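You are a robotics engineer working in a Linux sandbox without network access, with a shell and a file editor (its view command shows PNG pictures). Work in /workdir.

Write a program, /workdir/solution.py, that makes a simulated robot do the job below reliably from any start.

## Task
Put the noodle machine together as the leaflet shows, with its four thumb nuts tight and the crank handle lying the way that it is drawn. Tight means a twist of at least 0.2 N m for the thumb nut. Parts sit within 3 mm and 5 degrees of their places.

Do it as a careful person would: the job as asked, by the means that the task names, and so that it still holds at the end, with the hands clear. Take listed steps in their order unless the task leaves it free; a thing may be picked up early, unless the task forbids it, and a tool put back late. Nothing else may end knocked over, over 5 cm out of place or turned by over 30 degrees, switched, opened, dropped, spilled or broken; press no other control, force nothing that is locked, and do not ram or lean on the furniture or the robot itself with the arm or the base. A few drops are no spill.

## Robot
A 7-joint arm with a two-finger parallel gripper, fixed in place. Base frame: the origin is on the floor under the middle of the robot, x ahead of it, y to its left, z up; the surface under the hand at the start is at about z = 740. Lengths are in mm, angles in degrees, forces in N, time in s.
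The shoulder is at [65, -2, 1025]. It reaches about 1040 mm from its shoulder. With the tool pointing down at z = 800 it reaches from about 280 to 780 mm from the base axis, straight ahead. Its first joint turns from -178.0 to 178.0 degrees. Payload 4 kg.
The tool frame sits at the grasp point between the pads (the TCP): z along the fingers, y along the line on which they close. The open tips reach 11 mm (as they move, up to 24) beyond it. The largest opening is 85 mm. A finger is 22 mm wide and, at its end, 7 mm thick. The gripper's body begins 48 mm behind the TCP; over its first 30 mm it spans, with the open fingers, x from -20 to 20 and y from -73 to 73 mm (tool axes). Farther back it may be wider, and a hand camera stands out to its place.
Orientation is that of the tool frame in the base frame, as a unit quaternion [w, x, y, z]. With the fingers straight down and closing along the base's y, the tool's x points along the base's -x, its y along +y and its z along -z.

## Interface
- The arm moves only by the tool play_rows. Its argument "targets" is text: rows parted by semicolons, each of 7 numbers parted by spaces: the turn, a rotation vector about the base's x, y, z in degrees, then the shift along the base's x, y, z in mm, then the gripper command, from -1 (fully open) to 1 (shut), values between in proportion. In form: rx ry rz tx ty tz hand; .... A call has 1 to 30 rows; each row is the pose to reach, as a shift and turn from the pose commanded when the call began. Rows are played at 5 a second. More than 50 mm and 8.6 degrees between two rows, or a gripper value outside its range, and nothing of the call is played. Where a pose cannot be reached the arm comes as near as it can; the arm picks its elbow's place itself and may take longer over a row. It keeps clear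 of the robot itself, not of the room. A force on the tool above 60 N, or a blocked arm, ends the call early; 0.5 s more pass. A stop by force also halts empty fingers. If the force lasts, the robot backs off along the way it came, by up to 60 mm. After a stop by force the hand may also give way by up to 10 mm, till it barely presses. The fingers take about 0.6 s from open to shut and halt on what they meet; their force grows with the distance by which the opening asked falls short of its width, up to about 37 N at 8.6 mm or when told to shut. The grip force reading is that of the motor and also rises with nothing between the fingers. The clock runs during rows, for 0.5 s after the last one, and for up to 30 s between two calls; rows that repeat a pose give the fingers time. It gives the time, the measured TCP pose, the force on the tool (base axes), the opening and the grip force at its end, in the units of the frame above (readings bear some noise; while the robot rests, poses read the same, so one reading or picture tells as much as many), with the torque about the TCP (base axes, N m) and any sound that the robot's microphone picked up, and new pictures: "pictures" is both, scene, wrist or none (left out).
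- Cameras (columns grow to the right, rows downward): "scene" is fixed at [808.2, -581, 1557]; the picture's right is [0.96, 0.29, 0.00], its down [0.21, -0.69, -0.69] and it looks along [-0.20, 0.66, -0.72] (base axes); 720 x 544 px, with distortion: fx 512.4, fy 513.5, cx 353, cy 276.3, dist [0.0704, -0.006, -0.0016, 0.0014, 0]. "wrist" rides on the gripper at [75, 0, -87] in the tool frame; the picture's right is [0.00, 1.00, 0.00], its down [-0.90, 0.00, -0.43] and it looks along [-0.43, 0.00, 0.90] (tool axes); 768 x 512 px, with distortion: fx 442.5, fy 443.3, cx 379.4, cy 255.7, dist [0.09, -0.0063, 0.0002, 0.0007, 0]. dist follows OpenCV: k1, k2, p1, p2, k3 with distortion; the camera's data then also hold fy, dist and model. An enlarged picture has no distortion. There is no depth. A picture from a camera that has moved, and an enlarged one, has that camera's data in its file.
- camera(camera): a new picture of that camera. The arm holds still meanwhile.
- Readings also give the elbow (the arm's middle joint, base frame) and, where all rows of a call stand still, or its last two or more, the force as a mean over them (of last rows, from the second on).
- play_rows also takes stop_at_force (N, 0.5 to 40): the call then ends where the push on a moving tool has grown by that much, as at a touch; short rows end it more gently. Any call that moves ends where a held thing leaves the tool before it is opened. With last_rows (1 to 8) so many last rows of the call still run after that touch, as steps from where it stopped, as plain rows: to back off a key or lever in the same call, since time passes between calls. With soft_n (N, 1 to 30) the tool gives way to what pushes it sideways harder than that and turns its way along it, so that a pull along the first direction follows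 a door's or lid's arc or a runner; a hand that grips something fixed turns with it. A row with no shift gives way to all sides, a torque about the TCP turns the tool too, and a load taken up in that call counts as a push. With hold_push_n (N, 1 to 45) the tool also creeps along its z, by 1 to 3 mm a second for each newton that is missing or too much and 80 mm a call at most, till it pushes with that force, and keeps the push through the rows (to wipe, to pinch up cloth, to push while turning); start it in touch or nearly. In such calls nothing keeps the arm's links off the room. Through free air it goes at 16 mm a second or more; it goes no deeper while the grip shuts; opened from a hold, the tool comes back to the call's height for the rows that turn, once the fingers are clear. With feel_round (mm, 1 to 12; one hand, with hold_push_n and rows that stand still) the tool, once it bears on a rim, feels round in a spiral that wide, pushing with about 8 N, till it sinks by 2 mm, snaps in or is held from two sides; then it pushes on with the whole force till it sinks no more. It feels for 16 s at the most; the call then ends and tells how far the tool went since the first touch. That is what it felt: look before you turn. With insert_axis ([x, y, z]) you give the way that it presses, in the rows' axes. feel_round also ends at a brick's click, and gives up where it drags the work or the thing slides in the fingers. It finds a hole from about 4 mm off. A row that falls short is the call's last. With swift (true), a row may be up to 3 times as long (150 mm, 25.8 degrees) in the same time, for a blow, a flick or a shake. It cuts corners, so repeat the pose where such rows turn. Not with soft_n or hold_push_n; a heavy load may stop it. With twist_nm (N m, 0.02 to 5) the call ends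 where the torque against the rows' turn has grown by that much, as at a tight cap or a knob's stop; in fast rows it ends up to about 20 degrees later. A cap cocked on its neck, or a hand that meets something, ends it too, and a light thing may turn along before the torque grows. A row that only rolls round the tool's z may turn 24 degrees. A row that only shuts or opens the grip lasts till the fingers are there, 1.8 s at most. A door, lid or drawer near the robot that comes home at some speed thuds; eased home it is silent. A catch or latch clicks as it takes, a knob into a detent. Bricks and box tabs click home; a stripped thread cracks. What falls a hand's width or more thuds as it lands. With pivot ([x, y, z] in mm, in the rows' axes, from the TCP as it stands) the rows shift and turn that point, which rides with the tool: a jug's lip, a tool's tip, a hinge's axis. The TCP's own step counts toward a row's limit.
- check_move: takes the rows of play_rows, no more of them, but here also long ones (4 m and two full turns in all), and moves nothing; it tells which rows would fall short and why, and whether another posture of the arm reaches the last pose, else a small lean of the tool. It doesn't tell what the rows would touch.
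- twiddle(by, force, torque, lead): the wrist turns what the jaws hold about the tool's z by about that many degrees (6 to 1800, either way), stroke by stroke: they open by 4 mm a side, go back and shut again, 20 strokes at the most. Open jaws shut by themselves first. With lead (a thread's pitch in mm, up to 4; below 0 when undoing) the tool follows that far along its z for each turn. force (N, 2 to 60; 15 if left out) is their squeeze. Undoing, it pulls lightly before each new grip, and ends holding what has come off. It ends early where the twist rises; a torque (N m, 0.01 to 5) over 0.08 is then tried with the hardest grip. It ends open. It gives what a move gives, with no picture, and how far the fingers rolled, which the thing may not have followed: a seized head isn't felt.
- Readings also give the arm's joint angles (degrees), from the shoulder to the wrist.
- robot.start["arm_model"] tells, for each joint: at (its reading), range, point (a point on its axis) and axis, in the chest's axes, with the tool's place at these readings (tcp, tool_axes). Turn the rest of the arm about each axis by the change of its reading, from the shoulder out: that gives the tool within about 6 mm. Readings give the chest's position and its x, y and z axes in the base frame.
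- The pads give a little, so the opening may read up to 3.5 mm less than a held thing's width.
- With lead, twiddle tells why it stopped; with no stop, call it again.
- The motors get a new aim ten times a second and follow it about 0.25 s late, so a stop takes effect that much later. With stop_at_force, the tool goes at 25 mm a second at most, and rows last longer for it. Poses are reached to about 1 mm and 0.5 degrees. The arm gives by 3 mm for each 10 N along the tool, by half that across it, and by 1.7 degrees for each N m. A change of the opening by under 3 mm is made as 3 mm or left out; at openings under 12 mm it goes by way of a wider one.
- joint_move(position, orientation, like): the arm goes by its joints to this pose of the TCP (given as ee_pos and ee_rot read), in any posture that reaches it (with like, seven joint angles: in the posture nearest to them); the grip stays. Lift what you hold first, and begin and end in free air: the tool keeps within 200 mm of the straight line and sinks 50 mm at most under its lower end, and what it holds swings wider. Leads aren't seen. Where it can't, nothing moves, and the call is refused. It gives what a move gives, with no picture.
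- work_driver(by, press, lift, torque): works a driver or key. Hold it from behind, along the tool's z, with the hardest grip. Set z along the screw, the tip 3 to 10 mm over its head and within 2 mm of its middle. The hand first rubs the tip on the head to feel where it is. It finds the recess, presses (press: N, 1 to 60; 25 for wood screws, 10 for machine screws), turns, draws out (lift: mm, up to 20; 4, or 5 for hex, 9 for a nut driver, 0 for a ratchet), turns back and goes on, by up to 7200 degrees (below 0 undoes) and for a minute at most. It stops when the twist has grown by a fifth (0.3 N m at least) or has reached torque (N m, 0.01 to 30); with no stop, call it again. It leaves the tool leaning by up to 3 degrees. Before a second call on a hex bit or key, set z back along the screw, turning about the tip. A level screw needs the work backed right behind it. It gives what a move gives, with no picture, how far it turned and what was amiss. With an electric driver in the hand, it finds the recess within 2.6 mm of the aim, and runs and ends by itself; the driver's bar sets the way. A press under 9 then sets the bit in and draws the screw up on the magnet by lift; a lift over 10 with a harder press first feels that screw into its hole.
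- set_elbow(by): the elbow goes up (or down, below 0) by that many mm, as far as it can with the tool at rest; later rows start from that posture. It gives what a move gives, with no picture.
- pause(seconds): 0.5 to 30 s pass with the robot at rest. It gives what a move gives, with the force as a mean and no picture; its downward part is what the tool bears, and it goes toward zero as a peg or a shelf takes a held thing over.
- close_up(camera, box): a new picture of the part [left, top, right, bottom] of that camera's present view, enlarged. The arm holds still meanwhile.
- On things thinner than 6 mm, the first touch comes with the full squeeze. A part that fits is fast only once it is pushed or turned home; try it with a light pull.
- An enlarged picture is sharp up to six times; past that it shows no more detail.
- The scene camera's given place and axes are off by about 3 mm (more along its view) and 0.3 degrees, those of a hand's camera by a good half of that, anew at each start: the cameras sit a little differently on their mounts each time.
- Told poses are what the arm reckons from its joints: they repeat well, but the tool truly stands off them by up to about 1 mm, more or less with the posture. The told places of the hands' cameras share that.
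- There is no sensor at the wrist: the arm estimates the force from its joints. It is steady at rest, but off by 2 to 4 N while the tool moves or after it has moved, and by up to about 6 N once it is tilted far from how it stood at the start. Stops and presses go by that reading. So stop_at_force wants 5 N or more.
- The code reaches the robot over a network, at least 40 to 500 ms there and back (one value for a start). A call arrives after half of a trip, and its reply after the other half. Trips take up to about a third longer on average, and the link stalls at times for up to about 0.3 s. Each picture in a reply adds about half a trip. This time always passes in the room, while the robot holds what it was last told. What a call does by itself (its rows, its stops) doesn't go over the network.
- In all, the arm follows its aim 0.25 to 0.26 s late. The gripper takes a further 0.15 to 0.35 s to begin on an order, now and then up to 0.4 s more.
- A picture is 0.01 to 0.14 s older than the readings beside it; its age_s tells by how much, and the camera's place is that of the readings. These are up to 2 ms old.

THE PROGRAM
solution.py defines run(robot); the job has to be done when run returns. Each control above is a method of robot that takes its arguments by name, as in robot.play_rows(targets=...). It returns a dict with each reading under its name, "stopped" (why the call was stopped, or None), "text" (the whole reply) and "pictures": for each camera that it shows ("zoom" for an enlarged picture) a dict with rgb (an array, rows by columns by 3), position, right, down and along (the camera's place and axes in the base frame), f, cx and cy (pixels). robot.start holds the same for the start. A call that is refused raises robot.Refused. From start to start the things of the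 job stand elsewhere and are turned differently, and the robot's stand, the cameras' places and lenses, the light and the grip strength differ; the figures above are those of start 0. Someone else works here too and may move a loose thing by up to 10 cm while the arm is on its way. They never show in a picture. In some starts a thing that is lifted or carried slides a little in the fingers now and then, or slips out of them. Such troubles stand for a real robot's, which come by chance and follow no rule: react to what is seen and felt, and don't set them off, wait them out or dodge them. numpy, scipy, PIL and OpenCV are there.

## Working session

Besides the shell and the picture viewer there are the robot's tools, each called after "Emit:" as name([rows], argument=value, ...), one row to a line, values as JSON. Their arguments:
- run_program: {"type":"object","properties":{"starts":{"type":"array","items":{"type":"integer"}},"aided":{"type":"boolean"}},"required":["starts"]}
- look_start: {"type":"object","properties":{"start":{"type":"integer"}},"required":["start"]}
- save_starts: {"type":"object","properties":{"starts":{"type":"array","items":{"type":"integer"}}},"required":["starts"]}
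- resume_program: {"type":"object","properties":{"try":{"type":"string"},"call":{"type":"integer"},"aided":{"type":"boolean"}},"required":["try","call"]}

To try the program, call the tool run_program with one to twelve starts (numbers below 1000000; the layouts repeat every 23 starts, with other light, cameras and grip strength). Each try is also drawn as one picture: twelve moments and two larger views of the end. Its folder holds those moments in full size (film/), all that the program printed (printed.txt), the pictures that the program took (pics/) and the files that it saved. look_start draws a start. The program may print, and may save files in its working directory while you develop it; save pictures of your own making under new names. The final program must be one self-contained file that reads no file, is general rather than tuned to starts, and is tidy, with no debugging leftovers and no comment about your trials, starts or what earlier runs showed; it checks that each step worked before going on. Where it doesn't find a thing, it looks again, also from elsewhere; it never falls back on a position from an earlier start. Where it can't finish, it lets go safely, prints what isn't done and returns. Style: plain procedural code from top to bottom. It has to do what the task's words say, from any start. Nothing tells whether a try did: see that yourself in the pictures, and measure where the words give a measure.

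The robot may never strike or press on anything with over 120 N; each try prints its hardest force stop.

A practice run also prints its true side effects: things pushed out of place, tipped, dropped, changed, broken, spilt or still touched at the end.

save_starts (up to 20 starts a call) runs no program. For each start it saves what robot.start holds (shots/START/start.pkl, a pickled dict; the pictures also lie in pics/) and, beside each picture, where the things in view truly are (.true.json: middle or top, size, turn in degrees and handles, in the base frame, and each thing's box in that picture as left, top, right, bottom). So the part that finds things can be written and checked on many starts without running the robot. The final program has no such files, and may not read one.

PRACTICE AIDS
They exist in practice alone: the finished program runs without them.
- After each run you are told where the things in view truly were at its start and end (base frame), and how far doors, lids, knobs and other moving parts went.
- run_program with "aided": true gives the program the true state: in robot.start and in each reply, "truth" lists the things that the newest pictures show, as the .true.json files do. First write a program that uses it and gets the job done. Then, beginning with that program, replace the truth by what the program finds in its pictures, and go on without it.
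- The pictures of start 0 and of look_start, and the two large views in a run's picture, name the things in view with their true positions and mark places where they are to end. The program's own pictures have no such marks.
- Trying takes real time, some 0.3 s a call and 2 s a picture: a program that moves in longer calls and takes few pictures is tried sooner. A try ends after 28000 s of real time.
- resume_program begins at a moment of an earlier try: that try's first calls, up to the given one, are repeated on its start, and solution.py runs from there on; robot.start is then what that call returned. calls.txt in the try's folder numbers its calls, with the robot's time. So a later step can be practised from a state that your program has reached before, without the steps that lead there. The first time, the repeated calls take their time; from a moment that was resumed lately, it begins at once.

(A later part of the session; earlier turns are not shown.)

```bash
cd /workdir && cat src/c_vision.py src/c_wsearch.py src/d_arm.py
```

```text
# ---------------------------------------------------------------- fitting shapes to pictures


def make_view(picture):
    """A picture with its camera's pose, its lens and its colour gradients."""
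    T = np.eye(4)
    T[:3, :3] = Rotation.from_matrix(np.column_stack([picture[k] for k in ('right', 'down', 'along')])).as_matrix()
    T[:3, 3] = picture['position']
    smooth = cv2.GaussianBlur(picture['rgb'].astype(np.float32), (0, 0), 0.8)
    toned = 16 * np.sqrt(smooth + 12)
    gx = cv2.Sobel(toned, cv2.CV_32F, 1, 0, scale=0.125)
    gy = cv2.Sobel(toned, cv2.CV_32F, 0, 1, scale=0.125)
    tensor = np.dstack([(gx * gx).mean(2), (gx * gy).mean(2), (gy * gy).mean(2)])
    grain = float(np.sqrt(np.percentile(tensor[..., 0] + tensor[..., 2], 30)))
    return {'told': T, 'T': T, 'rgb': smooth, 'tensor': tensor, 'grain': max(grain, 0.25), 'hand': [],
            'lens': (picture['f'], picture.get('fy', picture['f']), picture['cx'], picture['cy']),
            'dist': np.array(picture.get('dist', np.zeros(5)), float)}


def project(view, points):
    local = (points - view['T'][:3, 3]) @ view['T'][:3, :3]
    depth = np.maximum(local[..., 2], 1.0)
    x, y = np.clip(local[..., 0] / depth, -1.5, 1.5), np.clip(local[..., 1] / depth, -1.5, 1.5)
    k, (fx, fy, cx, cy) = view['dist'], view['lens']
    r2 = x * x + y * y
    gain = 1 + k[0] * r2 + k[1] * r2 * r2
    return np.stack([cx + fx * (x * gain + 2 * k[2] * x * y + k[3] * (r2 + 2 * x * x)),
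                     cy + fy * (y * gain + k[2] * (r2 + 2 * y * y) + 2 * k[3] * x * y)], -1)


def on_plane(view, pixels, z):
    fx, fy, cx, cy = view['lens']
    lens = np.array([[fx, 0, cx], [0, fy, cy], [0, 0, 1]])
    flat = cv2.undistortPoints(np.asarray(pixels, float).reshape(-1, 1, 2), lens, view['dist'])[:, 0]
    rays = np.c_[flat, np.ones(len(flat))] @ view['T'][:3, :3].T
    return view['T'][:3, 3] + rays * ((z - view['T'][2, 3]) / np.minimum(rays[:, 2], -1e-3))[:, None]


def in_picture(view, pixels, margin=4):
    rows, columns = view['rgb'].shape[:2]
    return ((pixels > margin) & (pixels < [columns - 1 - margin, rows - 1 - margin])).all(-1)


def read(image, pixels, how=cv2.INTER_LINEAR):
    pixels = pixels.astype(np.float32)
    return cv2.remap(image, pixels[..., 0], pixels[..., 1], how, borderMode=cv2.BORDER_REPLICATE)


def visible_edges(shape, T, view, others=()):
    """Indices of the shape's edge points that the view shows."""
    eye = view['T'][:3, 3]
    sight = apply(inverse(T), eye) - shape['points']
    outline = (shape['n1'] * sight).sum(1) * (shape['n2'] * sight).sum(1) < 0
    across = np.linalg.norm(np.cross(shape['tangent'], sight), axis=1) > 0.25 * np.linalg.norm(sight, axis=1)
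    points = apply(T, shape['points'])
    index = np.flatnonzero((shape['sharp'] | outline) & across & in_picture(view, project(view, points)))
    for blocker, place in [(shape, T), *view['hand'], *others]:
        index = index[~blocked(blocker, place, points[index], eye)]
    return index


def edge_profiles(shape, T, view, index, span):
    """Edge strength across each projected edge point, in steps of half a pixel."""
    points = apply(T, shape['points'][index])
    pixels = project(view, points)
    run = project(view, points + 0.1 * shape['tangent'][index] @ T[:3, :3].T) - pixels
    scale = np.linalg.norm(run, axis=1)
    run /= scale[:, None]
    normal = run[:, ::-1] * [1, -1]
    offsets = np.arange(-2 * span, 2 * span + 1) / 2
    line = pixels[:, None] + offsets[:, None] * normal[:, None]
    tensor = sum(read(view['tensor'], line + k * run[:, None], cv2.INTER_CUBIC) for k in (-1, 0, 1)) / 3
    nx, ny = normal[:, :1], normal[:, 1:]
    over = tensor[..., 0] * nx * nx + 2 * tensor[..., 1] * nx * ny + tensor[..., 2] * ny * ny
    lengthwise = tensor[..., 0] + tensor[..., 2] - over
    strength = np.sqrt(np.maximum(over, 0))
    pure = np.maximum(strength - 1.5 * np.sqrt(np.maximum(lengthwise, 0)) - view['grain'], 0)
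    before, here, after = strength[:, :-2], strength[:, 1:-1], strength[:, 2:]
    peak = (here > before) & (here >= after) & in_picture(view, line[:, 1:-1], 2)
    where = offsets[1:-1] + 0.25 * (before - after) / np.minimum(before + after - 2 * here, -1e-6) * peak
    worth = peak * pure[:, 1:-1] / (pure[:, 1:-1] + 1.0 + 2 * view['grain'])
    weight = np.minimum(1.0, 10 * scale * shape['length'][index] / 4)
    return {'points': points, 'pixels': pixels, 'normal': normal, 'where': where, 'worth': worth, 'weight': weight,
            'slack': np.clip(view['lens'][0] / np.linalg.norm(points - view['T'][:3, 3], axis=1) / 2.2, 1, 2)}


def nearest_edges(profile, width):
    """The best edge near each point: its offset in pixels and how much it counts."""
    merit = profile['worth'] * np.exp(-0.5 * (profile['where'] / (width * profile['slack'][:, None])) ** 2)
    best = merit.argmax(1)[:, None]
    return np.take_along_axis(profile['where'], best, 1)[:, 0], np.take_along_axis(merit, best, 1)[:, 0]


def sensitivity(view, profile, pivot):
    """Pixels across each edge for each mm and degree that the shape moves in the pivot's axes."""
    local = apply(inverse(pivot), profile['points'])
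    moved = [project(view, apply(pivot @ nudge(0.02 * step), local)) for step in np.eye(6)]
    return np.column_stack([((m - profile['pixels']) * profile['normal']).sum(1) / 0.02 for m in moved])


def coarse_step(shape, T, views, indices, pivot, reach):
    """The step within the given reach (mm and degrees in the pivot's axes) that lays most edges on edges."""
    free = np.flatnonzero(reach)
    slopes = [sensitivity(v, edge_profiles(shape, T, v, i, 2), pivot)[:, free] for v, i in zip(views, indices)]
    typical = np.percentile(abs(np.vstack(slopes)), 80, axis=0) * reach[free]
    pitch = max(1.2, (np.prod(2 * typical + 1) / 6000) ** (1 / len(free)))
    axes = [np.linspace(-r, r, 2 * int(np.ceil(t / pitch)) + 1) for r, t in zip(reach[free], typical)]
    grid = np.stack(np.meshgrid(*axes), -1).reshape(-1, len(free)).astype(np.float32)
    score = np.zeros(len(grid))
    for view, index, slope in zip(views, indices, slopes):
        pick = np.linspace(0, len(index) - 1, min(len(index), 500)).astype(int)
        span = int(min(90, (abs(slope) @ reach[free]).max())) + 3
        profile = edge_profiles(shape, T, view, index[pick], span)
        near = profile['worth'].astype(np.float32)
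        for k in range(1, int(3 * pitch) + 1):
            fade = profile['worth'] * np.exp(-0.5 * (k / (1.5 * pitch)) ** 2)
            near[:, k:] = np.maximum(near[:, k:], fade[:, :-k])
            near[:, :-k] = np.maximum(near[:, :-k], fade[:, k:])
        near = (near - 0.5 * near.mean(1, keepdims=True)) * profile['weight'][:, None]
        column = np.clip(np.rint(2 * grid @ slope[pick].T.astype(np.float32)).astype(int) + 2 * span - 1, 0, 4 * span - 2)
        score += near[np.arange(len(pick)), column].sum(1)
    step = np.zeros(6)
    step[free] = grid[np.argmax(score * (1 - 0.03 * ((grid / reach[free]) ** 2).sum(1)))]
    return step


def refine(shape, local, views, pivot, step, spread, others):
    """Draw the shape's edges onto the nearest edges in the views, ever more narrowly."""
    stiffness = np.diag(1 / np.square(spread, dtype=float))
    for stage, width in enumerate((2.5, 1.8, 1.3, 1.0, 0.8, 0.8)):
        now = pivot @ nudge(step)
        if stage in (0, 2):
            indices = [visible_edges(shape, now @ local, view, others) for view in views]
        matrix, vector, found, total = stiffness.copy(), -stiffness @ step, 0.0, 5.0
        for view, index in zip(views, indices):
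            if len(index) > 5:
                profile = edge_profiles(shape, now @ local, view, index, int(4.5 * width) + 1)
                offset, merit = nearest_edges(profile, width)
                slope = sensitivity(view, profile, now)
                weight = merit * profile['weight'] / profile['slack'] ** 2
                matrix += slope.T @ (slope * weight[:, None])
                vector += slope.T @ (offset * weight)
                found += merit @ profile['weight']
                total += profile['weight'].sum()
        step = step + np.linalg.solve(matrix, vector)
    return pivot @ nudge(step) @ local, found / total


def fit(shape, T, views, spread, reach=None, pivot=None, others=()):
    """Fit the shape's pose to the views. Returns it with the share of its edges that lie on edges.

    spread says how far each of the six motions may go, and reach how far to search, both in the pivot's axes.
    """
    pivot = T if pivot is None else pivot
    seen = [(view, visible_edges(shape, T, view, others)) for view in views]
    views, indices = [v for v, i in seen if len(i) > 5], [i for v, i in seen if len(i) > 5]
    best = refine(shape, inverse(pivot) @ T, views, pivot, np.zeros(6), spread, others)
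    if views and reach is not None:
        step = coarse_step(shape, T, views, indices, pivot, np.array(reach, float))
        if abs(step - step_of(inverse(pivot) @ best[0] @ inverse(T) @ pivot)).max() > 0.6:
            other = refine(shape, inverse(pivot) @ T, views, pivot, step, spread, others)
            if other[1] > 1.05 * best[1]:
                return other
    return best


# ---------------------------------------------------------------- searching the table

CELL = 2.0
ON_TABLE = [5, 5, 0.1, 0.02, 0.02, 5]
YAW_PERIOD = {'thumb nut': 1, 'bearing block': 180, 'clamp bar': 180, 'finger guard': 180, 'feed chute': 180,
              'ribbed roller': 180}


def edge_directions(view):
    if 'directions' not in view:
        strength = np.sqrt(view['tensor'][..., 0] + view['tensor'][..., 2]) + 1e-6
        worth = np.maximum(strength - view['grain'], 0)
        worth /= worth + 1.0 + 2 * view['grain']
        view['directions'] = view['tensor'] * (worth / strength ** 2)[..., None]
    return view['directions']


def edge_map(views, grid, z, blockers):
    """The views' edges laid on a level plane, each as a complex number: its strength at twice its direction."""
    total, count = np.zeros(grid.shape[:2], np.complex64), np.zeros(grid.shape[:2], np.float32)
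    coarse = np.dstack([grid[2::5, 2::5], np.full(grid[2::5, 2::5].shape[:2], z)])
    for view in views:
        pixels = project(view, coarse).astype(np.float32)
        shown = in_picture(view, pixels)
        for shape, T in view['hand'] + blockers:
            shown[shown] = ~blocked(shape, T, coarse[shown], view['T'][:3, 3])
        if not shown.any():
            continue
        by_row, by_column = np.gradient(pixels, axis=(0, 1))
        scale = np.median(np.linalg.norm(by_column[shown], axis=1)) / 5
        pixels, a, b, shown = (cv2.resize(m.astype(np.float32), grid.shape[1::-1]) for m in (pixels, by_column, by_row, shown))
        xx, xy, yy = np.moveaxis(read(cv2.GaussianBlur(edge_directions(view), (0, 0), 0.5 * scale), pixels), 2, 0)
        aa, ab, bb = (xx * p[..., 0] * q[..., 0] + xy * (p[..., 0] * q[..., 1] + p[..., 1] * q[..., 0]) + yy * p[..., 1] * q[..., 1]
                      for p, q in ((a, a), (a, b), (b, b)))
        weight = (shown > 0.9) * min(scale, 2.0)
        total += weight * (xx + yy) * (aa - bb + 2j * ab) / (aa + bb + 1e-9)
        count += weight
    return total / np.maximum(count + 0.5, 2)


def search_area(views, middle, reach, blockers=()):
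    ticks = CELL * np.arange(-10 * np.ceil(reach / CELL / 10), 10 * np.ceil(reach / CELL / 10))
    return {'views': views, 'grid': np.dstack(np.meshgrid(middle[0] + ticks, middle[1] + ticks)), 'blockers': list(blockers), 'maps': {}}


def template(shape, rest):
    """The nearly level edges that show from above: their points, the ways they face, and their weights."""
    points, tangent = apply(rest, shape['points']), shape['tangent'] @ rest[:3, :3].T
    up1, up2 = shape['n1'] @ rest[2, :3], shape['n2'] @ rest[2, :3]
    shown = np.where(shape['sharp'], (np.maximum(up1, up2) > 0.5) | (abs(shape['n1']).sum(1) == 0), up1 * up2 <= 0)
    shown &= (abs(tangent[:, 2]) < 0.55) & ~blocked(shape, rest, points, np.array([0, 0, 5000.0]))
    weight, facing = shape['length'][shown], np.arctan2(tangent[shown, 0], -tangent[shown, 1])
    weight = weight / np.sqrt((np.cos(2 * (facing - facing[:, None])) > 0) @ weight)
    return points[shown], facing, weight / weight.sum()


def yaws_of(name, rest, points, coarseness):
    period = YAW_PERIOD.get(name, 360) if abs(rest[2, 2]) > 0.999 else 360
    step = coarseness * np.clip(200 / np.hypot(*points[:, :2].T).max(), 2, 10)
    return np.linspace(0, period, int(period / step) or 1, endpoint=False)


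def candidates(name, rest, search, count):
    """Likely poses of a part that rests on the table in the given way: the peaks of its edges' match."""
    points, facing, weight = template(SHAPES[name], rest)
    levels = TABLE + 4 * np.round(points[:, 2] / 4 - 0.01) + 0.5
    grid, maps, size = search['grid'], search['maps'], len(search['grid'])
    layers = [z for z in np.unique(levels) if weight[levels == z].sum() > 0.04]
    for z in layers:
        if z not in maps:
            maps[z] = fft.fft2(edge_map(search['views'], grid, z, search['blockers']))
    yaws = yaws_of(name, rest, points, 1.0)
    if name == 'leaflet':
        yaws = yaws[abs(wrap(yaws + 90 - np.degrees(np.arctan2(*grid[size // 2, size // 2, ::-1])))) < 65]
    best, best_yaw = np.full((size, size), -1.0), np.zeros((size, size))
    for yaw in yaws:
        cells = np.rint(points @ turn([0, 0, yaw])[:2].T / CELL).astype(int) % size
        spectrum = 0
        for z in layers:
            kernel, on = np.zeros((size, size), np.complex64), levels == z
            np.add.at(kernel, (cells[on, 1], cells[on, 0]), weight[on] * np.exp(2j * (facing[on] + np.radians(yaw))))
            spectrum = spectrum + maps[z] * fft.fft2(kernel).conj()
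        match = fft.ifft2(spectrum).real
        best_yaw[match > best] = yaw
        best = np.maximum(best, match)
    apart = 41 if name == 'leaflet' else 7
    rows, columns = np.nonzero(best == cv2.dilate(best, np.ones((apart, apart), np.uint8)))
    order = np.argsort(-best[rows, columns])[:count]
    return [pose(*grid[r, c], TABLE, best_yaw[r, c]) @ rest for r, c in zip(rows[order], columns[order])]


def unexplained(view, things):
    """The view without the edges that the known things account for."""
    mask = np.ones(view['rgb'].shape[:2], np.uint8)
    for shape, T in things:
        if shape['radius'] > 120:
            for pixel in project(view, apply(T, shape['points'][visible_edges(shape, T, view)])):
                cv2.circle(mask, (int(round(pixel[0])), int(round(pixel[1]))), 2, 0, -1)
        elif in_picture(view, project(view, apply(T, shape['middle'])), -150):
            for solid in shape['solids']:
                cv2.fillConvexPoly(mask, cv2.convexHull(np.rint(project(view, apply(T, solid))).astype(np.int32)), 0)
    return dict(view, directions=edge_directions(view) * (0.25 + 0.75 * mask[..., None]).astype(np.float32))


def slants(name):
    """The ways in which a part may lie on or against other things."""
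    out = []
    for rest in RESTS[name]:
        rest = shifted(rest, -apply(rest, SHAPES[name]['middle']))
        half = apply(rest, np.vstack(SHAPES[name]['solids'])).max(0)
        out += [pose(pitch=k * min(20, 600 / half[0])) @ rest for k in ((0, 1, -1, 2, -2, 3, -3) if half[0] > 80 else (0, 1, -1, 2, -2))]
        if 'roller' not in name:
            out += [pose(roll=k * min(20, 600 / half[1])) @ rest for k in (1, -1, 2, -2)]
    return out


def heap_candidates(name, views, things, middle, reach, count):
    """Likely poses of a part that has fallen among the things: each slant is lowered onto them everywhere and matched."""
    shape = SHAPES[name]
    margin = int(shape['radius'] / CELL) + 3
    grid = search_area(views, middle, reach + CELL * margin)['grid']
    heights = relief(things, grid, TABLE)
    views = [unexplained(view, things) for view in views]
    levels = TABLE + 4 * np.arange(int((min(heights.max(), TABLE + 110) - TABLE + 50) / 4))
    volume = np.zeros((len(levels) + 1, 8) + heights.shape, np.float32)
    for layer, z in zip(volume, levels):
        edges = edge_map(views, grid, z, [])
        layer[:] = [cv2.GaussianBlur((edges * np.exp(-2j * np.pi * k / 8)).real, (0, 0), 0.7) for k in range(8)]
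    places = np.arange(heights.size).reshape(heights.shape)[margin:-margin:2, margin:-margin:2].ravel()
    found = []
    for slant in slants(name):
        points, facing, weight = template(shape, slant)
        pick = np.searchsorted(np.cumsum(weight), (np.arange(90) + 0.5) / 90)
        belly = apply(slant, skin_of(shape))
        belly = belly[np.argsort(belly[:, 2])]
        belly = belly[np.unique(np.floor(belly[:, :2] / max(4, shape['radius'] / 12)), axis=0, return_index=True)[1]]
        for yaw in yaws_of(name, slant, points, 1.4):
            z = resting_height(heights, belly @ turn([0, 0, yaw]).T, CELL, margin, 2).ravel()
            cells = np.rint(points[pick] @ turn([0, 0, yaw])[:2].T / CELL).astype(int)
            way = np.rint((facing[pick] + np.radians(yaw)) * 8 / np.pi).astype(int) % 8
            layers = np.clip(np.rint((np.arange(300)[:, None] + points[pick, 2]) / 4).astype(int), 0, len(levels))
            offsets = (8 * layers + way) * heights.size + cells[:, 1] * len(grid) + cells[:, 0]
            match = volume.ravel()[offsets[np.clip(z - TABLE, 0, 299).astype(int)] + places[:, None]].mean(1)
            best = np.argmax(match)
            found.append((match[best], pose(*grid.reshape(-1, 2)[places[best]], z[best], yaw) @ slant))
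    chosen = []
    for _, T in sorted(found, key=lambda match: -match[0]):
        if len(chosen) < count and sum(np.linalg.norm(apply(T, shape['middle']) - apply(U, shape['middle'])) < 15 for U in chosen) < 4:
            chosen.append(T)
    return chosen


# ---------------------------------------------------------------- the arm

STATE = {}
UPPER_ARM, FOREARM, WRIST_TO_TCP = 420.8, 314.4, 309.5
FULL_STRETCH = 723.0
WRIST_BEND = 110.0
DOWN = pose(roll=180)


class Trouble(Exception):
    """A step did not work."""


def take_reading(reply):
    w, x, y, z = reply['ee_rot']
    tool = np.eye(4)
    tool[:3, :3] = Rotation.from_quat([x, y, z, w]).as_matrix()
    tool[:3, 3] = reply['ee_pos']
    STATE.update(reply=reply, tool=tool, width=reply['grip_width'])
    return reply


def wrist_from_shoulder(T):
    return T[:3, 3] - WRIST_TO_TCP * T[:3, 2] - STATE['shoulder']


def joints_for(T):
    """Joint angles for a tool pose with the elbow straight up; None where the arm is too short or too long."""
    wrist = wrist_from_shoulder(T)
    span = np.linalg.norm(wrist)
    if not 260 < span <= FULL_STRETCH + 0.5 or np.hypot(*wrist[:2]) < 170:
        return None
    azimuth = np.degrees(np.arctan2(wrist[1], wrist[0]))
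    elbow = 180 - np.degrees(np.arccos((UPPER_ARM ** 2 + FOREARM ** 2 - span ** 2) / (2 * UPPER_ARM * FOREARM)))
    raised = np.arccos((UPPER_ARM ** 2 + span ** 2 - FOREARM ** 2) / (2 * UPPER_ARM * span))
    shoulder = np.degrees(np.arccos(wrist[2] / span) - raised)
    M = (pose(yaw=azimuth, pitch=shoulder + elbow).T @ T @ pose(yaw=180))[:3, :3]
    side = 1 if M[0, 2] >= 0 else -1
    bend = side * np.degrees(np.arccos(np.clip(M[2, 2], -1, 1)))
    roll = -np.degrees(np.arctan2(side * M[1, 2], side * M[0, 2]))
    twist = -np.degrees(np.arctan2(side * M[2, 1], -side * M[2, 0]))
    return np.array([azimuth, shoulder, 0, elbow, roll, bend, twist])


def strain(T):
    """How awkward a pose is for the arm."""
    q = joints_for(T)
    if q is None or abs(q[5]) > WRIST_BEND or abs(q[6]) > 166:
        return np.inf
    return (max(0, abs(q[6]) - 110) / 40) ** 2 + (max(0, 25 - q[5]) / 10) ** 2 + (max(0, 42 - q[3]) / 14) ** 2


def to_polar(T, twist_near):
    """A tool pose as azimuth, radius, height, lean (two numbers) and twist, seen from the arm's first axis."""
    offset = T[:3, 3] - STATE['shoulder']
    azimuth = np.degrees(np.arctan2(offset[1], offset[0]))
    R = turn([0, 0, -azimuth]) @ T[:3, :3]
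    axis = np.cross([0, 0, -1], R[:, 2])
    lean = axis * np.degrees(np.arctan2(np.linalg.norm(axis), -R[2, 2])) / max(np.linalg.norm(axis), 1e-9)
    twist = twist_near + wrap(heading(turn(-lean) @ R) - twist_near)
    return np.array([azimuth, np.hypot(*offset[:2]), T[2, 3], lean[0], lean[1], twist])


def from_polar(polar):
    azimuth, radius, height, lean_x, lean_y, twist = polar
    base = pose(*STATE['shoulder'][:2], 0, azimuth) @ pose(radius, 0, height)
    return base @ nudge([0, 0, 0, lean_x, lean_y, 0]) @ pose(yaw=twist) @ DOWN


def within_reach(T):
    """The pose, drawn toward the robot as far as the arm's length asks, and leaning outward as far as the wrist asks."""
    for lean in range(0, 40, 2):
        U = from_polar(to_polar(T, 0) - [0, 0, 0, 0, lean, 0])
        wrist = wrist_from_shoulder(U)
        radius = np.hypot(*wrist[:2])
        excess = radius - np.sqrt(max(FULL_STRETCH ** 2 - wrist[2] ** 2, 1.0))
        U = shifted(U, [*(-max(excess, 0) * wrist[:2] / radius), 0])
        q = joints_for(U)
        if q is None or q[5] < WRIST_BEND + 2:
            break
    return U


def grip_command(width):
    return float(np.clip(1 - 2 * width / 85.0, -1, 1))


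def between(A, B, share):
    T = shifted(A, share * (B[:3, 3] - A[:3, 3]))
    T[:3, :3] = turn(share * turn_of(B[:3, :3] @ A[:3, :3].T)) @ A[:3, :3]
    return T


def play(rows, **options):
    """Play tool poses as rows, in calls of up to thirty rows and under half a turn, until a call is stopped."""
    base, lines = STATE['tool'], []
    for number, T in enumerate(rows, 1):
        turned = turn_of(T[:3, :3] @ base[:3, :3].T)
        lines.append(' '.join('%.3f' % value for value in (*turned, *(T[:3, 3] - base[:3, 3]), STATE['grip'])))
        if number == len(rows) or len(lines) == 30 or np.linalg.norm(turned) > 140:
            if take_reading(STATE['robot'].play_rows(targets='; '.join(lines), **options))['stopped']:
                break
            base, lines = T, []
    return STATE['reply']


def follow(path, pace=44.0, **options):
    """Go through the poses at up to pace mm a row, gently at both ends."""
    path = [STATE['tool']] + list(path)
    legs = [max(np.linalg.norm(B[:3, 3] - A[:3, 3]) / pace, np.linalg.norm(turn_of(B @ inverse(A))) / 8.0, 1e-6)
            for A, B in zip(path, path[1:])]
    marks = np.r_[0, np.cumsum(legs)]
    steps = np.ones(int(np.ceil(marks[-1])) + (2 if marks[-1] > 1 else 0))
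    if len(steps) > 2:
        steps[[0, -1]] = 0.4
    places = np.interp(np.cumsum(steps) / steps.sum() * marks[-1], marks, np.arange(len(path)))
    rows = [between(path[min(int(p), len(legs) - 1)], path[min(int(p) + 1, len(legs))], p - min(int(p), len(legs) - 1)) for p in places]
    return play(rows, **options)


def pose_error(T):
    return np.linalg.norm(T[:3, 3] - STATE['tool'][:3, 3]), np.linalg.norm(turn_of(T @ inverse(STATE['tool'])))


def settle(T, distance=0.25, angle=0.15):
    """Trim the tool onto a pose that it nearly has."""
    for _ in range(3):
        off, turned = pose_error(T)
        if off < distance and turned < angle:
            return
        follow([T])


def set_opening(width):
    STATE['grip'] = grip_command(width)
    return play([STATE['tool']] * 2)


def polar_ends(goal):
    """The tool's pose and the goal, each with the twist that the last joint has there."""
    q = joints_for(within_reach(goal))
    return to_polar(STATE['tool'], STATE['reply']['joint angles'][6]), to_polar(goal, 0 if q is None else q[6])


def route(goal, height, inward):
    """Poses that go up to the height, round the robot, and down to the goal."""
    a, b = polar_ends(goal)
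    top_a, top_b = a.copy(), b.copy()
    top_a[2], top_b[2] = max(a[2], height), max(b[2], height)
    path = []
    for p, r, bulge in ((a, top_a, 0), (top_a, top_b, inward), (top_b, b, 0)):
        count = int(np.max(abs(r - p) / [2.0, 20, 20, 5, 5, 8]) + bulge / 10) + 1
        for share in np.arange(1, count + 1) / count:
            path.append(within_reach(from_polar(p + share * (r - p) - [0, bulge * np.sin(np.pi * share), 0, 0, 0, 0])))
    return path[:-1] + [goal]
```

```bash
cd /workdir && cat src/e_plan.py
```

```text
# ---------------------------------------------------------------- choosing grasps and ways

THINGS = []
UPRIGHT = np.eye(4)
DROPS = (0, 3, 6, 10, 15)
ENTRY = {'catcher': 13, 'ribbed roller': 35, 'smooth roller': 24, 'clamp bar': 27, 'thumb nut': 17, 'finger guard': 17, 'feed chute': 17}
HALF_TURNS = [pose(), pose(yaw=180)]
ROLLS = [pose(roll=a) for a in (0, 15, -15, 30, -30, 38, -38, 45, -45)]
SYMMETRIES = {'catcher': [pose()], 'crank handle': [pose()], 'smooth roller': ROLLS[:5],
              'ribbed roller': [r @ h for r in ROLLS for h in HALF_TURNS],
              'thumb nut': [pose(yaw=a) for a in range(0, 360, 30)]}

# Where to take each part: x, y, the direction in which the jaws close, the width, heights for the finger tips, a cost.
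HOLDS = {
    'catcher': [(0, -40.6, 90, 4.8, (17, 21), 0), (0, -40.6, 0, 39.4, (16, 20), 1.5)]
    + [(x, y, 0, 2.5, (4,), 4) for x in (-65.65, 65.65) for y in (-20, 0, 20)]
    + [(x, 41.65, 90, 2.5, (4,), 3) for x in (-35, 0, 35)] + [(x, -41.65, 90, 2.5, (4,), 4) for x in (-45, 45)],
    'ribbed roller': [(0, 0, 90, 24.4, (-8, -5), 0)] + [(x, 0, 90, 24.4, (-8, -5), 4) for x in (-25, 25)],
    'smooth roller': [(4, 0, 90, 37.7, (-12, -8), 0)] + [(x, 0, 90, 37.7, (-12, -8), 4) for x in (-12, 20)],
    'bearing block': [(0, 0, 0, 21.6, (16, 22, 27, 30), 0), (0, 0, 90, 34, (16,), 1)],
    'clamp bar': [(0, 0, 0, 19.8, (1.5, 3.5), 0), (0, 0, 90, 71.8, (1.5, 3), 0.3)],
    'thumb nut': [(0, 0, a, 25.3, (4,), 0) for a in range(0, 180, 30)],
    'finger guard': [(0, 0, a, 17.6, (6,), 0.2 * (a != 90)) for a in range(0, 180, 15)],
    'feed chute': [(x, y, 0, 4, (5,), abs(y) / 15) for x in (-54, 54) for y in (-15, 0, 15)]
    + [(x, 0, 90, 64, (1.5,), 1) for x in (-54, 54)],
    'crank handle': [(11.7, y, 0, 7.9, (2,), abs(y + 36) / 10) for y in (-36, -28, -42)] + [(42, -65.5, 90, 18, (2,), 3)],
}
# How to take a toppled part from any side: the direction in which the jaws close, the width, its half sizes across that.
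TIPPING_HOLDS = {'thumb nut': [(90, 25.3, 12.55, 7.45)], 'clamp bar': [(90, 71.8, 9.9, 4.95)],
                 'bearing block': [(0, 21.6, 17, 19.5), (90, 34, 10.8, 19.5)]}


def add_thing(name, T=None, on=None):
    """List a thing. Until it has a pose it is lost; what sits in the cradle or the frame goes where that goes.

    A part that has fallen may lie in any way. If it lies askew on other things, it keeps the views that show it so.
    """
    THINGS.append({'name': name, 'shape': SHAPES[name], 'T': T, 'on': on, 'lost': T is None, 'fallen': False, 'askew': []})
    return THINGS[-1]


def move_thing(thing, T):
    for other in THINGS:
        if other['on'] is thing:
            other.update(T=T @ inverse(thing['T']) @ other['T'], lost=False)
    thing.update(T=T, lost=False)


def lose(thing):
    thing['on'] = None
    for other in THINGS:
        other['lost'] |= other is thing or other['on'] is thing


def named(name):
    return [thing for thing in THINGS if thing['name'] == name]


def obstacles(*left_out):
    left_out += (STATE['held'],)
    return [(t['shape'], t['T']) for t in THINGS if not t['lost'] and not any(t is other for other in left_out)]


def middle_of(name, T):
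    return apply(T, SHAPES[name]['middle'])


def inside_work_area(places):
    """How far the places lie inside the outline round the job's things, where the table is known to be free."""
    return -(places[..., :2] @ STATE['work area'][:, :2].T + STATE['work area'][:, 2]).max(-1)


def tidied(name, T):
    """Among the like poses of a symmetric part, the one for which its grasps are listed."""
    if 'roller' in name:
        return T @ pose(roll=np.degrees(np.arctan2(-T[2, 1], T[2, 2])))
    if name == 'thumb nut' and T[2, 2] < 0.99:
        down = np.r_[T[:2, 3] / 30000, -1] @ T[:3, :3]
        return T @ pose(yaw=np.degrees(np.arctan2(down[1], down[0])))
    if name == 'clamp bar' and T[2, 2] < -0.3:
        return T @ pose(z=SHAPES[name]['high'][2], pitch=180)
    return T


def grasps_of(thing):
    """The tool's poses in the part's axes, leaning about the line on which the jaws close."""
    name, grasps = thing['name'], []
    for x, y, closing, width, floors, cost in HOLDS[name]:
        for flip, lean, (rank, floor) in itertools.product((0, 180), (0, 8, 16, 24, 32, 40, 47), enumerate(floors)):
            sine = np.sin(np.radians(lean))
            G = pose(x, y, floor, closing - 90 + flip) @ pose(8 * sine, 0, 11 * sine, pitch=-lean) @ DOWN @ pose(z=-tip_length(width))
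            grasps.append({'G': G, 'width': width, 'cost': cost + 0.4 * rank + (lean / 30) ** 2,
                           'direct': cost < 3 and not (name == 'thumb nut' and lean) or 'roller' in name})
    for closing, width, *half in TIPPING_HOLDS.get(name, []) if thing['T'][2, 2] < 0.97 else []:
        for flip, side, lean in itertools.product((0, 180), (0, 90, 180, 270), (0, 20, 37, 45, 53, 70)):
            back = turn([0, side + lean, 0])[::2, 2].round(6)
            x, z = np.sign(back) * np.maximum(1.5 + 11 * abs(back[::-1]) - half, -8 * abs(back))
            G = pose(0, 0, half[1], closing - 90 + flip) @ pose(x, 0, z, pitch=side + lean) @ DOWN @ pose(z=-tip_length(width))
            grasps.append({'G': G, 'width': width, 'cost': 1 + 0.5 * (lean in (20, 70)), 'direct': False})
    return grasps


def clears_table(T, width):
    points = hand_shape(width)['skin']
    return (apply(T, points)[:, 2] > TABLE + np.where(points[:, 2] < -45, 6, 0.7)).all()


def room(T, width, things, way=(0, 0, 1)):
    """The hand's least distance from the things as it comes along the way to this pose."""
    points, least = apply(T, hand_shape(width)['skin']), 5.0
    for distance in (0, 8, 20, 40, 70):
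        least = clearance(points + distance * np.array(way), things, least)
        if least < 0.7:
            return 0.0
    return least


def crowding(gap):
    return (max(0.0, 4 - gap) / 1.6) ** 2 if gap > 0 else np.inf


def look_pose(T):
    return T @ pose(z=-70)


def rate_pick(thing, grasp):
    """The cost of taking the thing with this grasp, and how far to open for it."""
    T, width, others = thing['T'] @ grasp['G'], grasp['width'], obstacles(thing)
    if not clears_table(T, width) or strain(look_pose(T)) == np.inf:
        return np.inf, None
    best = 0.0, None
    for margin in (10, 7, 5, 3.5):
        opening = float(np.clip(width + 2 * margin, 14, 85))
        if min(margin, 5) > best[0]:
            best = max(best, (min(margin, room(T, opening, others + [(thing['shape'], thing['T'])])), opening), key=lambda b: b[0])
    if best[0] and clearance(apply(look_pose(T), hand_shape(85)['skin']), others) < 8:
        return np.inf, None
    return crowding(best[0]), best[1]


def release_width(width):
    return float(np.clip(width + 5, 14, 85))


def way_out(T):
    """The steepest way up that runs along the pads."""
    way = np.array([0, 0, 1.0]) - T[2, 1] * T[:3, 1]
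    return way / np.linalg.norm(way)


def rate_place(thing, T, width, drops):
    """The cost of letting go with the tool at T, and how far above it the hand has to stay."""
    best = np.inf, None
    for drop in drops:
        if drop / 3 < best[0] and clears_table(shifted(T, [0, 0, drop]), width):
            ways = [(0, 0, 1)] + [way_out(T) * 0.3] * bool(abs(T[2, 1]) > 0.1)
            cost = drop / 3 + crowding(min(room(shifted(T, [0, 0, drop]), release_width(width), obstacles(thing), way) for way in ways))
            best = min(best, (cost, drop), key=lambda b: b[0])
    return best


def arrival_strain(T, entry):
    first = strain(T)
    return first if first == np.inf else max(first, strain(shifted(T, entry)))


def plan_move(thing, goals, staging, limit):
    """The cheapest grasp with which the thing can be taken and brought to one of the goals (pose, cost, entry)."""
    options = []
    for grasp in grasps_of(thing):
        T = thing['T'] @ grasp['G']
        cost = grasp['cost'] + strain(T) if (staging or grasp['direct']) and clears_table(T, grasp['width']) else np.inf
        if cost < limit:
            options += [(cost + extra + arrival_strain(goal @ grasp['G'], entry), grasp, goal) for goal, extra, entry in goals]
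    best = None
    for cost, grasp, goal in sorted(options, key=lambda option: option[0]):
        if cost >= limit:
            break
        if 'opening' not in grasp:
            grasp['crowding'], grasp['opening'] = rate_pick(thing, grasp)
        if cost + grasp['crowding'] < limit:
            more, drop = rate_place(thing, goal @ grasp['G'], grasp['width'], DROPS[:1] if staging else DROPS)
            if cost + grasp['crowding'] + more < limit:
                limit = cost + grasp['crowding'] + more
                best = dict(grasp, goal=goal, drop=drop, total=limit, staging=staging)
    return best


def entry_of(name, place):
    """From where, in the frame's axes, a part goes straight to its place: there it still hangs free of the machine."""
    return np.array([31.0, 0, 0] if name == 'crank handle' else [0, 0, ENTRY.get(name, 116 - place[2])], float)


def goals_for(name, place):
    """The poses in which a part sits rightly at its place. A nut may be set on slightly askew where the arm is short."""
    F = named('frame')[0]['T']
    T, entry = F @ pose(*place), F[:3, :3] @ entry_of(name, place)
    goals = [(T @ S, (abs(S[2, 1]) * 1.5) ** 2, entry) for S in SYMMETRIES.get(name, HALF_TURNS)]
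    if name == 'thumb nut':
        outward = pose(*T[:3, 3], to_polar(T, 0)[0])
        goals += [(outward @ pose(pitch=-lean) @ inverse(outward) @ G, 2 * lean, entry) for G, _, _ in goals for lean in (1.5, 3)]
    return goals


def free_spots(thing, rest):
    """For each heading, the poses (with a cost) in which the part would lie free among the job's things."""
    free = np.ones((600, 600), np.uint8)
    for shape, T in obstacles(thing):
        cv2.fillConvexPoly(free, cv2.convexHull(np.rint(apply(T, np.vstack(shape['solids']))[:, :2] / 4 + 300).astype(np.int32)), 0)
    gaps = 4 * cv2.distanceTransform(free, cv2.DIST_L2, 3)
    grid = 4.0 * np.dstack(np.meshgrid(*[np.arange(-300, 300)] * 2))
    inside = inside_work_area(grid)
    rows, columns = 4 * np.array(np.nonzero(((inside > 0) & (abs(np.linalg.norm(grid - STATE['shoulder'][:2], axis=2) - 600) < 270))[::4, ::4]))
    places = np.c_[grid[rows, columns], np.full(len(rows), TABLE)]
    distant = np.linalg.norm(places - thing['T'][:3, 3], axis=1) / 400 + (np.maximum(50 - inside[rows, columns], 0) / 30) ** 2
    spots = []
    for yaw in range(0, 360, 20):
        T = pose(yaw=yaw) @ rest
        T[:2, 3] -= middle_of(thing['name'], T)[:2]
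        cells = np.unique(np.rint(apply(T, skin_of(thing['shape']))[:, :2] / 4).astype(int), axis=0)
        gap = gaps[rows[:, None] + cells[:, 1], columns[:, None] + cells[:, 0]].min(1)
        support = (inside[rows[:, None] + cells[:, 1], columns[:, None] + cells[:, 0]] > 0).mean(1)
        costs = (np.maximum(50 - gap, 0) / 22) ** 2 + 12 * (1 - support) + distant
        spots.append([(shifted(T, places[i]), costs[i]) for i in np.argsort(costs)[:400:2] if gap[i] >= 8 and support[i] > 0.75])
    return spots


def spots_toward(thing, rest, goals, staging, limit):
    """Free spots, listed as goals, from which the part could go on to one of the given goals."""
    usable = []
    for grasp in grasps_of(thing) if goals else []:
        lying = shifted(rest, [0, 0, TABLE]) @ grasp['G']
        if (staging or grasp['direct']) and lying[2, 2] < -0.5 and clears_table(lying, grasp['width']):
            options = [(grasp['cost'] + extra + arrival_strain(goal @ grasp['G'], entry), goal) for goal, extra, entry in goals]
            options = [option for option in sorted(options, key=lambda option: option[0])[:3] if option[0] < limit]
            usable += [(cost + rate_place(thing, goal @ grasp['G'], grasp['width'], DROPS[:1] if staging else DROPS)[0], grasp['G'])
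                       for cost, goal in options[:3 if staging else 1]]
    usable = sorted((u for u in usable if u[0] < limit), key=lambda u: u[0])[:8]
    spots = []
    for same_heading in free_spots(thing, rest) if usable else []:
        rated = [(T, extra + min(cost + strain(T @ G) for cost, G in usable), [0, 0, 20]) for T, extra in same_heading]
        spots += [spot for spot in sorted(rated, key=lambda spot: spot[1])[:12:3] if spot[1] < limit]
    return spots


def plan_staging(thing, goals, limit):
    """A move to a free spot from which the part can go on to the goals; a toppled part is tipped up by quarter turns."""
    rests, staging = RESTS[thing['name']], False
    sides = [rest @ S for rest in rests if abs(rest[2, 2]) < 0.5 for S in HALF_TURNS]
    for lying in [rests[:1]] + [sides, [rest for rest in rests if rest[2, 2] < -0.5]] * bool(thing['T'][2, 2] < 0.97):
        spots = [spot for rest in lying for spot in spots_toward(thing, rest, goals, staging, limit)]
        for _ in range(6):
            plan = plan_move(thing, spots, True, limit + 10)
            if plan is None:
                break
            was, thing['T'] = thing['T'], plan['goal']
            onward = plan_move(thing, goals, staging, limit)
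            thing['T'] = was
            if onward:
                return plan
            spots = [spot for spot in spots if spot[0] is not plan['goal']]
        goals, staging, limit = spots, True, limit + 10
    return None


def choose_move(things, goals):
    """Which of the things to take, and how: straight to a goal where that goes well, else by way of a free spot."""
    ready = [thing for thing in things if not thing['askew'] or 'roller' in thing['name']]
    plan, thing = min([(plan_move(thing, goals, False, 16.0), thing) for thing in ready] + [(None, None)],
                      key=lambda p: p[0]['total'] if p[0] else np.inf)
    if plan is None or plan['total'] > 9:
        for other in things:
            staged = plan_staging(other, goals, plan['total'] - 4 if plan else 16.0)
            if staged:
                return other, staged
    return thing, plan


def carried_points():
    points, held = hand_shape(STATE['width'])['skin'][::5], STATE['held']
    points = points[points[:, 2] > -280]
    return points if held is None else np.vstack([points, apply(STATE['in hand'], skin_of(held['shape'])[::2])])


def cheapest_walk(costs, heights, start, end):
    """The cheapest walk through a grid of (stage of turning, row, column), in which the turning only goes on."""
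    index, links = np.arange(costs.size).reshape(costs.shape), []
    for step in itertools.product((0, 1), (-1, 0, 1), (-1, 0, 1)):
        here, there = (tuple(slice(max(0, -sign * s), n - max(0, sign * s)) for s, n in zip(step, costs.shape)) for sign in (1, -1))
        length = np.linalg.norm(np.multiply(step, (10, 15, 15))) + abs(heights[here] - heights[there])
        links.append([(length * (costs[here] + costs[there])).ravel(), index[here].ravel(), index[there].ravel()])
    prices, origins, ends = (np.concatenate(column) for column in zip(*links))
    before = dijkstra(csr_matrix((prices, (origins, ends)), (costs.size,) * 2), indices=index[start], return_predecessors=True)[1]
    walk = [index[end]]
    while walk[-1] != index[start]:
        walk.append(before[walk[-1]])
    return np.unravel_index(walk[::-1], costs.shape)


def low_route(goal):
    """Poses that bring the load over the goal close above the table, round other things rather than over them.

    A roller is drawn straight up out of its place and goes across at one height.
    """
    start, (a, b), points = STATE['tool'], polar_ends(goal), carried_points()
    load = apply(STATE['in hand'], skin_of(STATE['held']['shape']))
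    grid = np.dstack(np.meshgrid(*[5.0 * np.arange(-150, 151)] * 2)) + (start[:2, 3] + goal[:2, 3]) / 2
    ground = np.maximum(relief(obstacles(), grid, TABLE), np.where(inside_work_area(grid) < -45, TABLE + 60, 0))
    ground = cv2.dilate(ground.astype(np.float32), cv2.getStructuringElement(cv2.MORPH_ELLIPSE, (7, 7)))
    places, heights, costs = grid[60:-60:3, 60:-60:3], [], []
    shares = np.linspace(0, 1, 2 + int(max(abs(b[0] + b[5] - a[0] - a[5]), np.linalg.norm(b[3:5] - a[3:5])) / 9))
    for polar in a + shares[:, None] * (b - a):
        R = from_polar(polar)[:3, :3]
        heights.append(resting_height(ground, points @ R.T, 5.0, 60, 3) + 12)
        wrist = np.dstack([places, heights[-1]]) - WRIST_TO_TCP * R[:, 2] - STATE['shoulder']
        twist = polar[0] + polar[5] - np.degrees(np.arctan2(wrist[..., 1], wrist[..., 0]))
        awkward = np.maximum(abs(np.linalg.norm(wrist, axis=2) - 520) - 195, 0) + np.maximum(abs(twist) - 155, 0)
        fall = heights[-1] + (load @ R[2]).min() - TABLE
        astray = np.maximum(25 - inside_work_area(places + R[:2] @ load.mean(0)), 0)
        costs.append(1 + 3 * awkward + (astray / 15) ** 2 + (fall / 30) ** 2 * ('roller' not in STATE['held']['name']))
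    first, last = (np.rint((T[1::-1, 3] - places[0, 0, ::-1]) / 15).clip(0, len(places) - 1).astype(int) for T in (start, goal))
    walk = cheapest_walk(np.array(costs), np.array(heights), (0, *first), (len(shares) - 1, *last))
    track = np.c_[places[walk[1:]], shares[walk[0]]]
    track[0, :2], track[-1, :2] = start[:2, 3], goal[:2, 3]
    track[1:-1] = (track[:-2] + track[1:-1] + track[2:]) / 3
    z = np.array(heights)[walk]
    z[0], z[-1] = max(z[0], start[2, 3]), max(z[-1], goal[2, 3])
    apart = np.maximum(abs(np.arange(len(z))[:, None] - np.arange(len(z))) - 1, 0)
    z = (z - 25 * apart * ('roller' not in STATE['held']['name'])).max(1)
    for rise in (0, 15, 40, 80):
        path = [within_reach(pose(x, y, height + rise) @ pose(*-T[:3, 3]) @ T)
                for (x, y, share), height in zip(track, z) for T in [from_polar(a + share * (b - a))]]
        if all(clearance(apply(T, points), obstacles(), 5) >= 5 and apply(T, points)[:, 2].min() > TABLE + 5 for T in path):
            break
    note('  low route: %d steps, rise %d, heights' % (len(z), rise), np.round(z[::3] - TABLE).astype(int).tolist())
    return path
```

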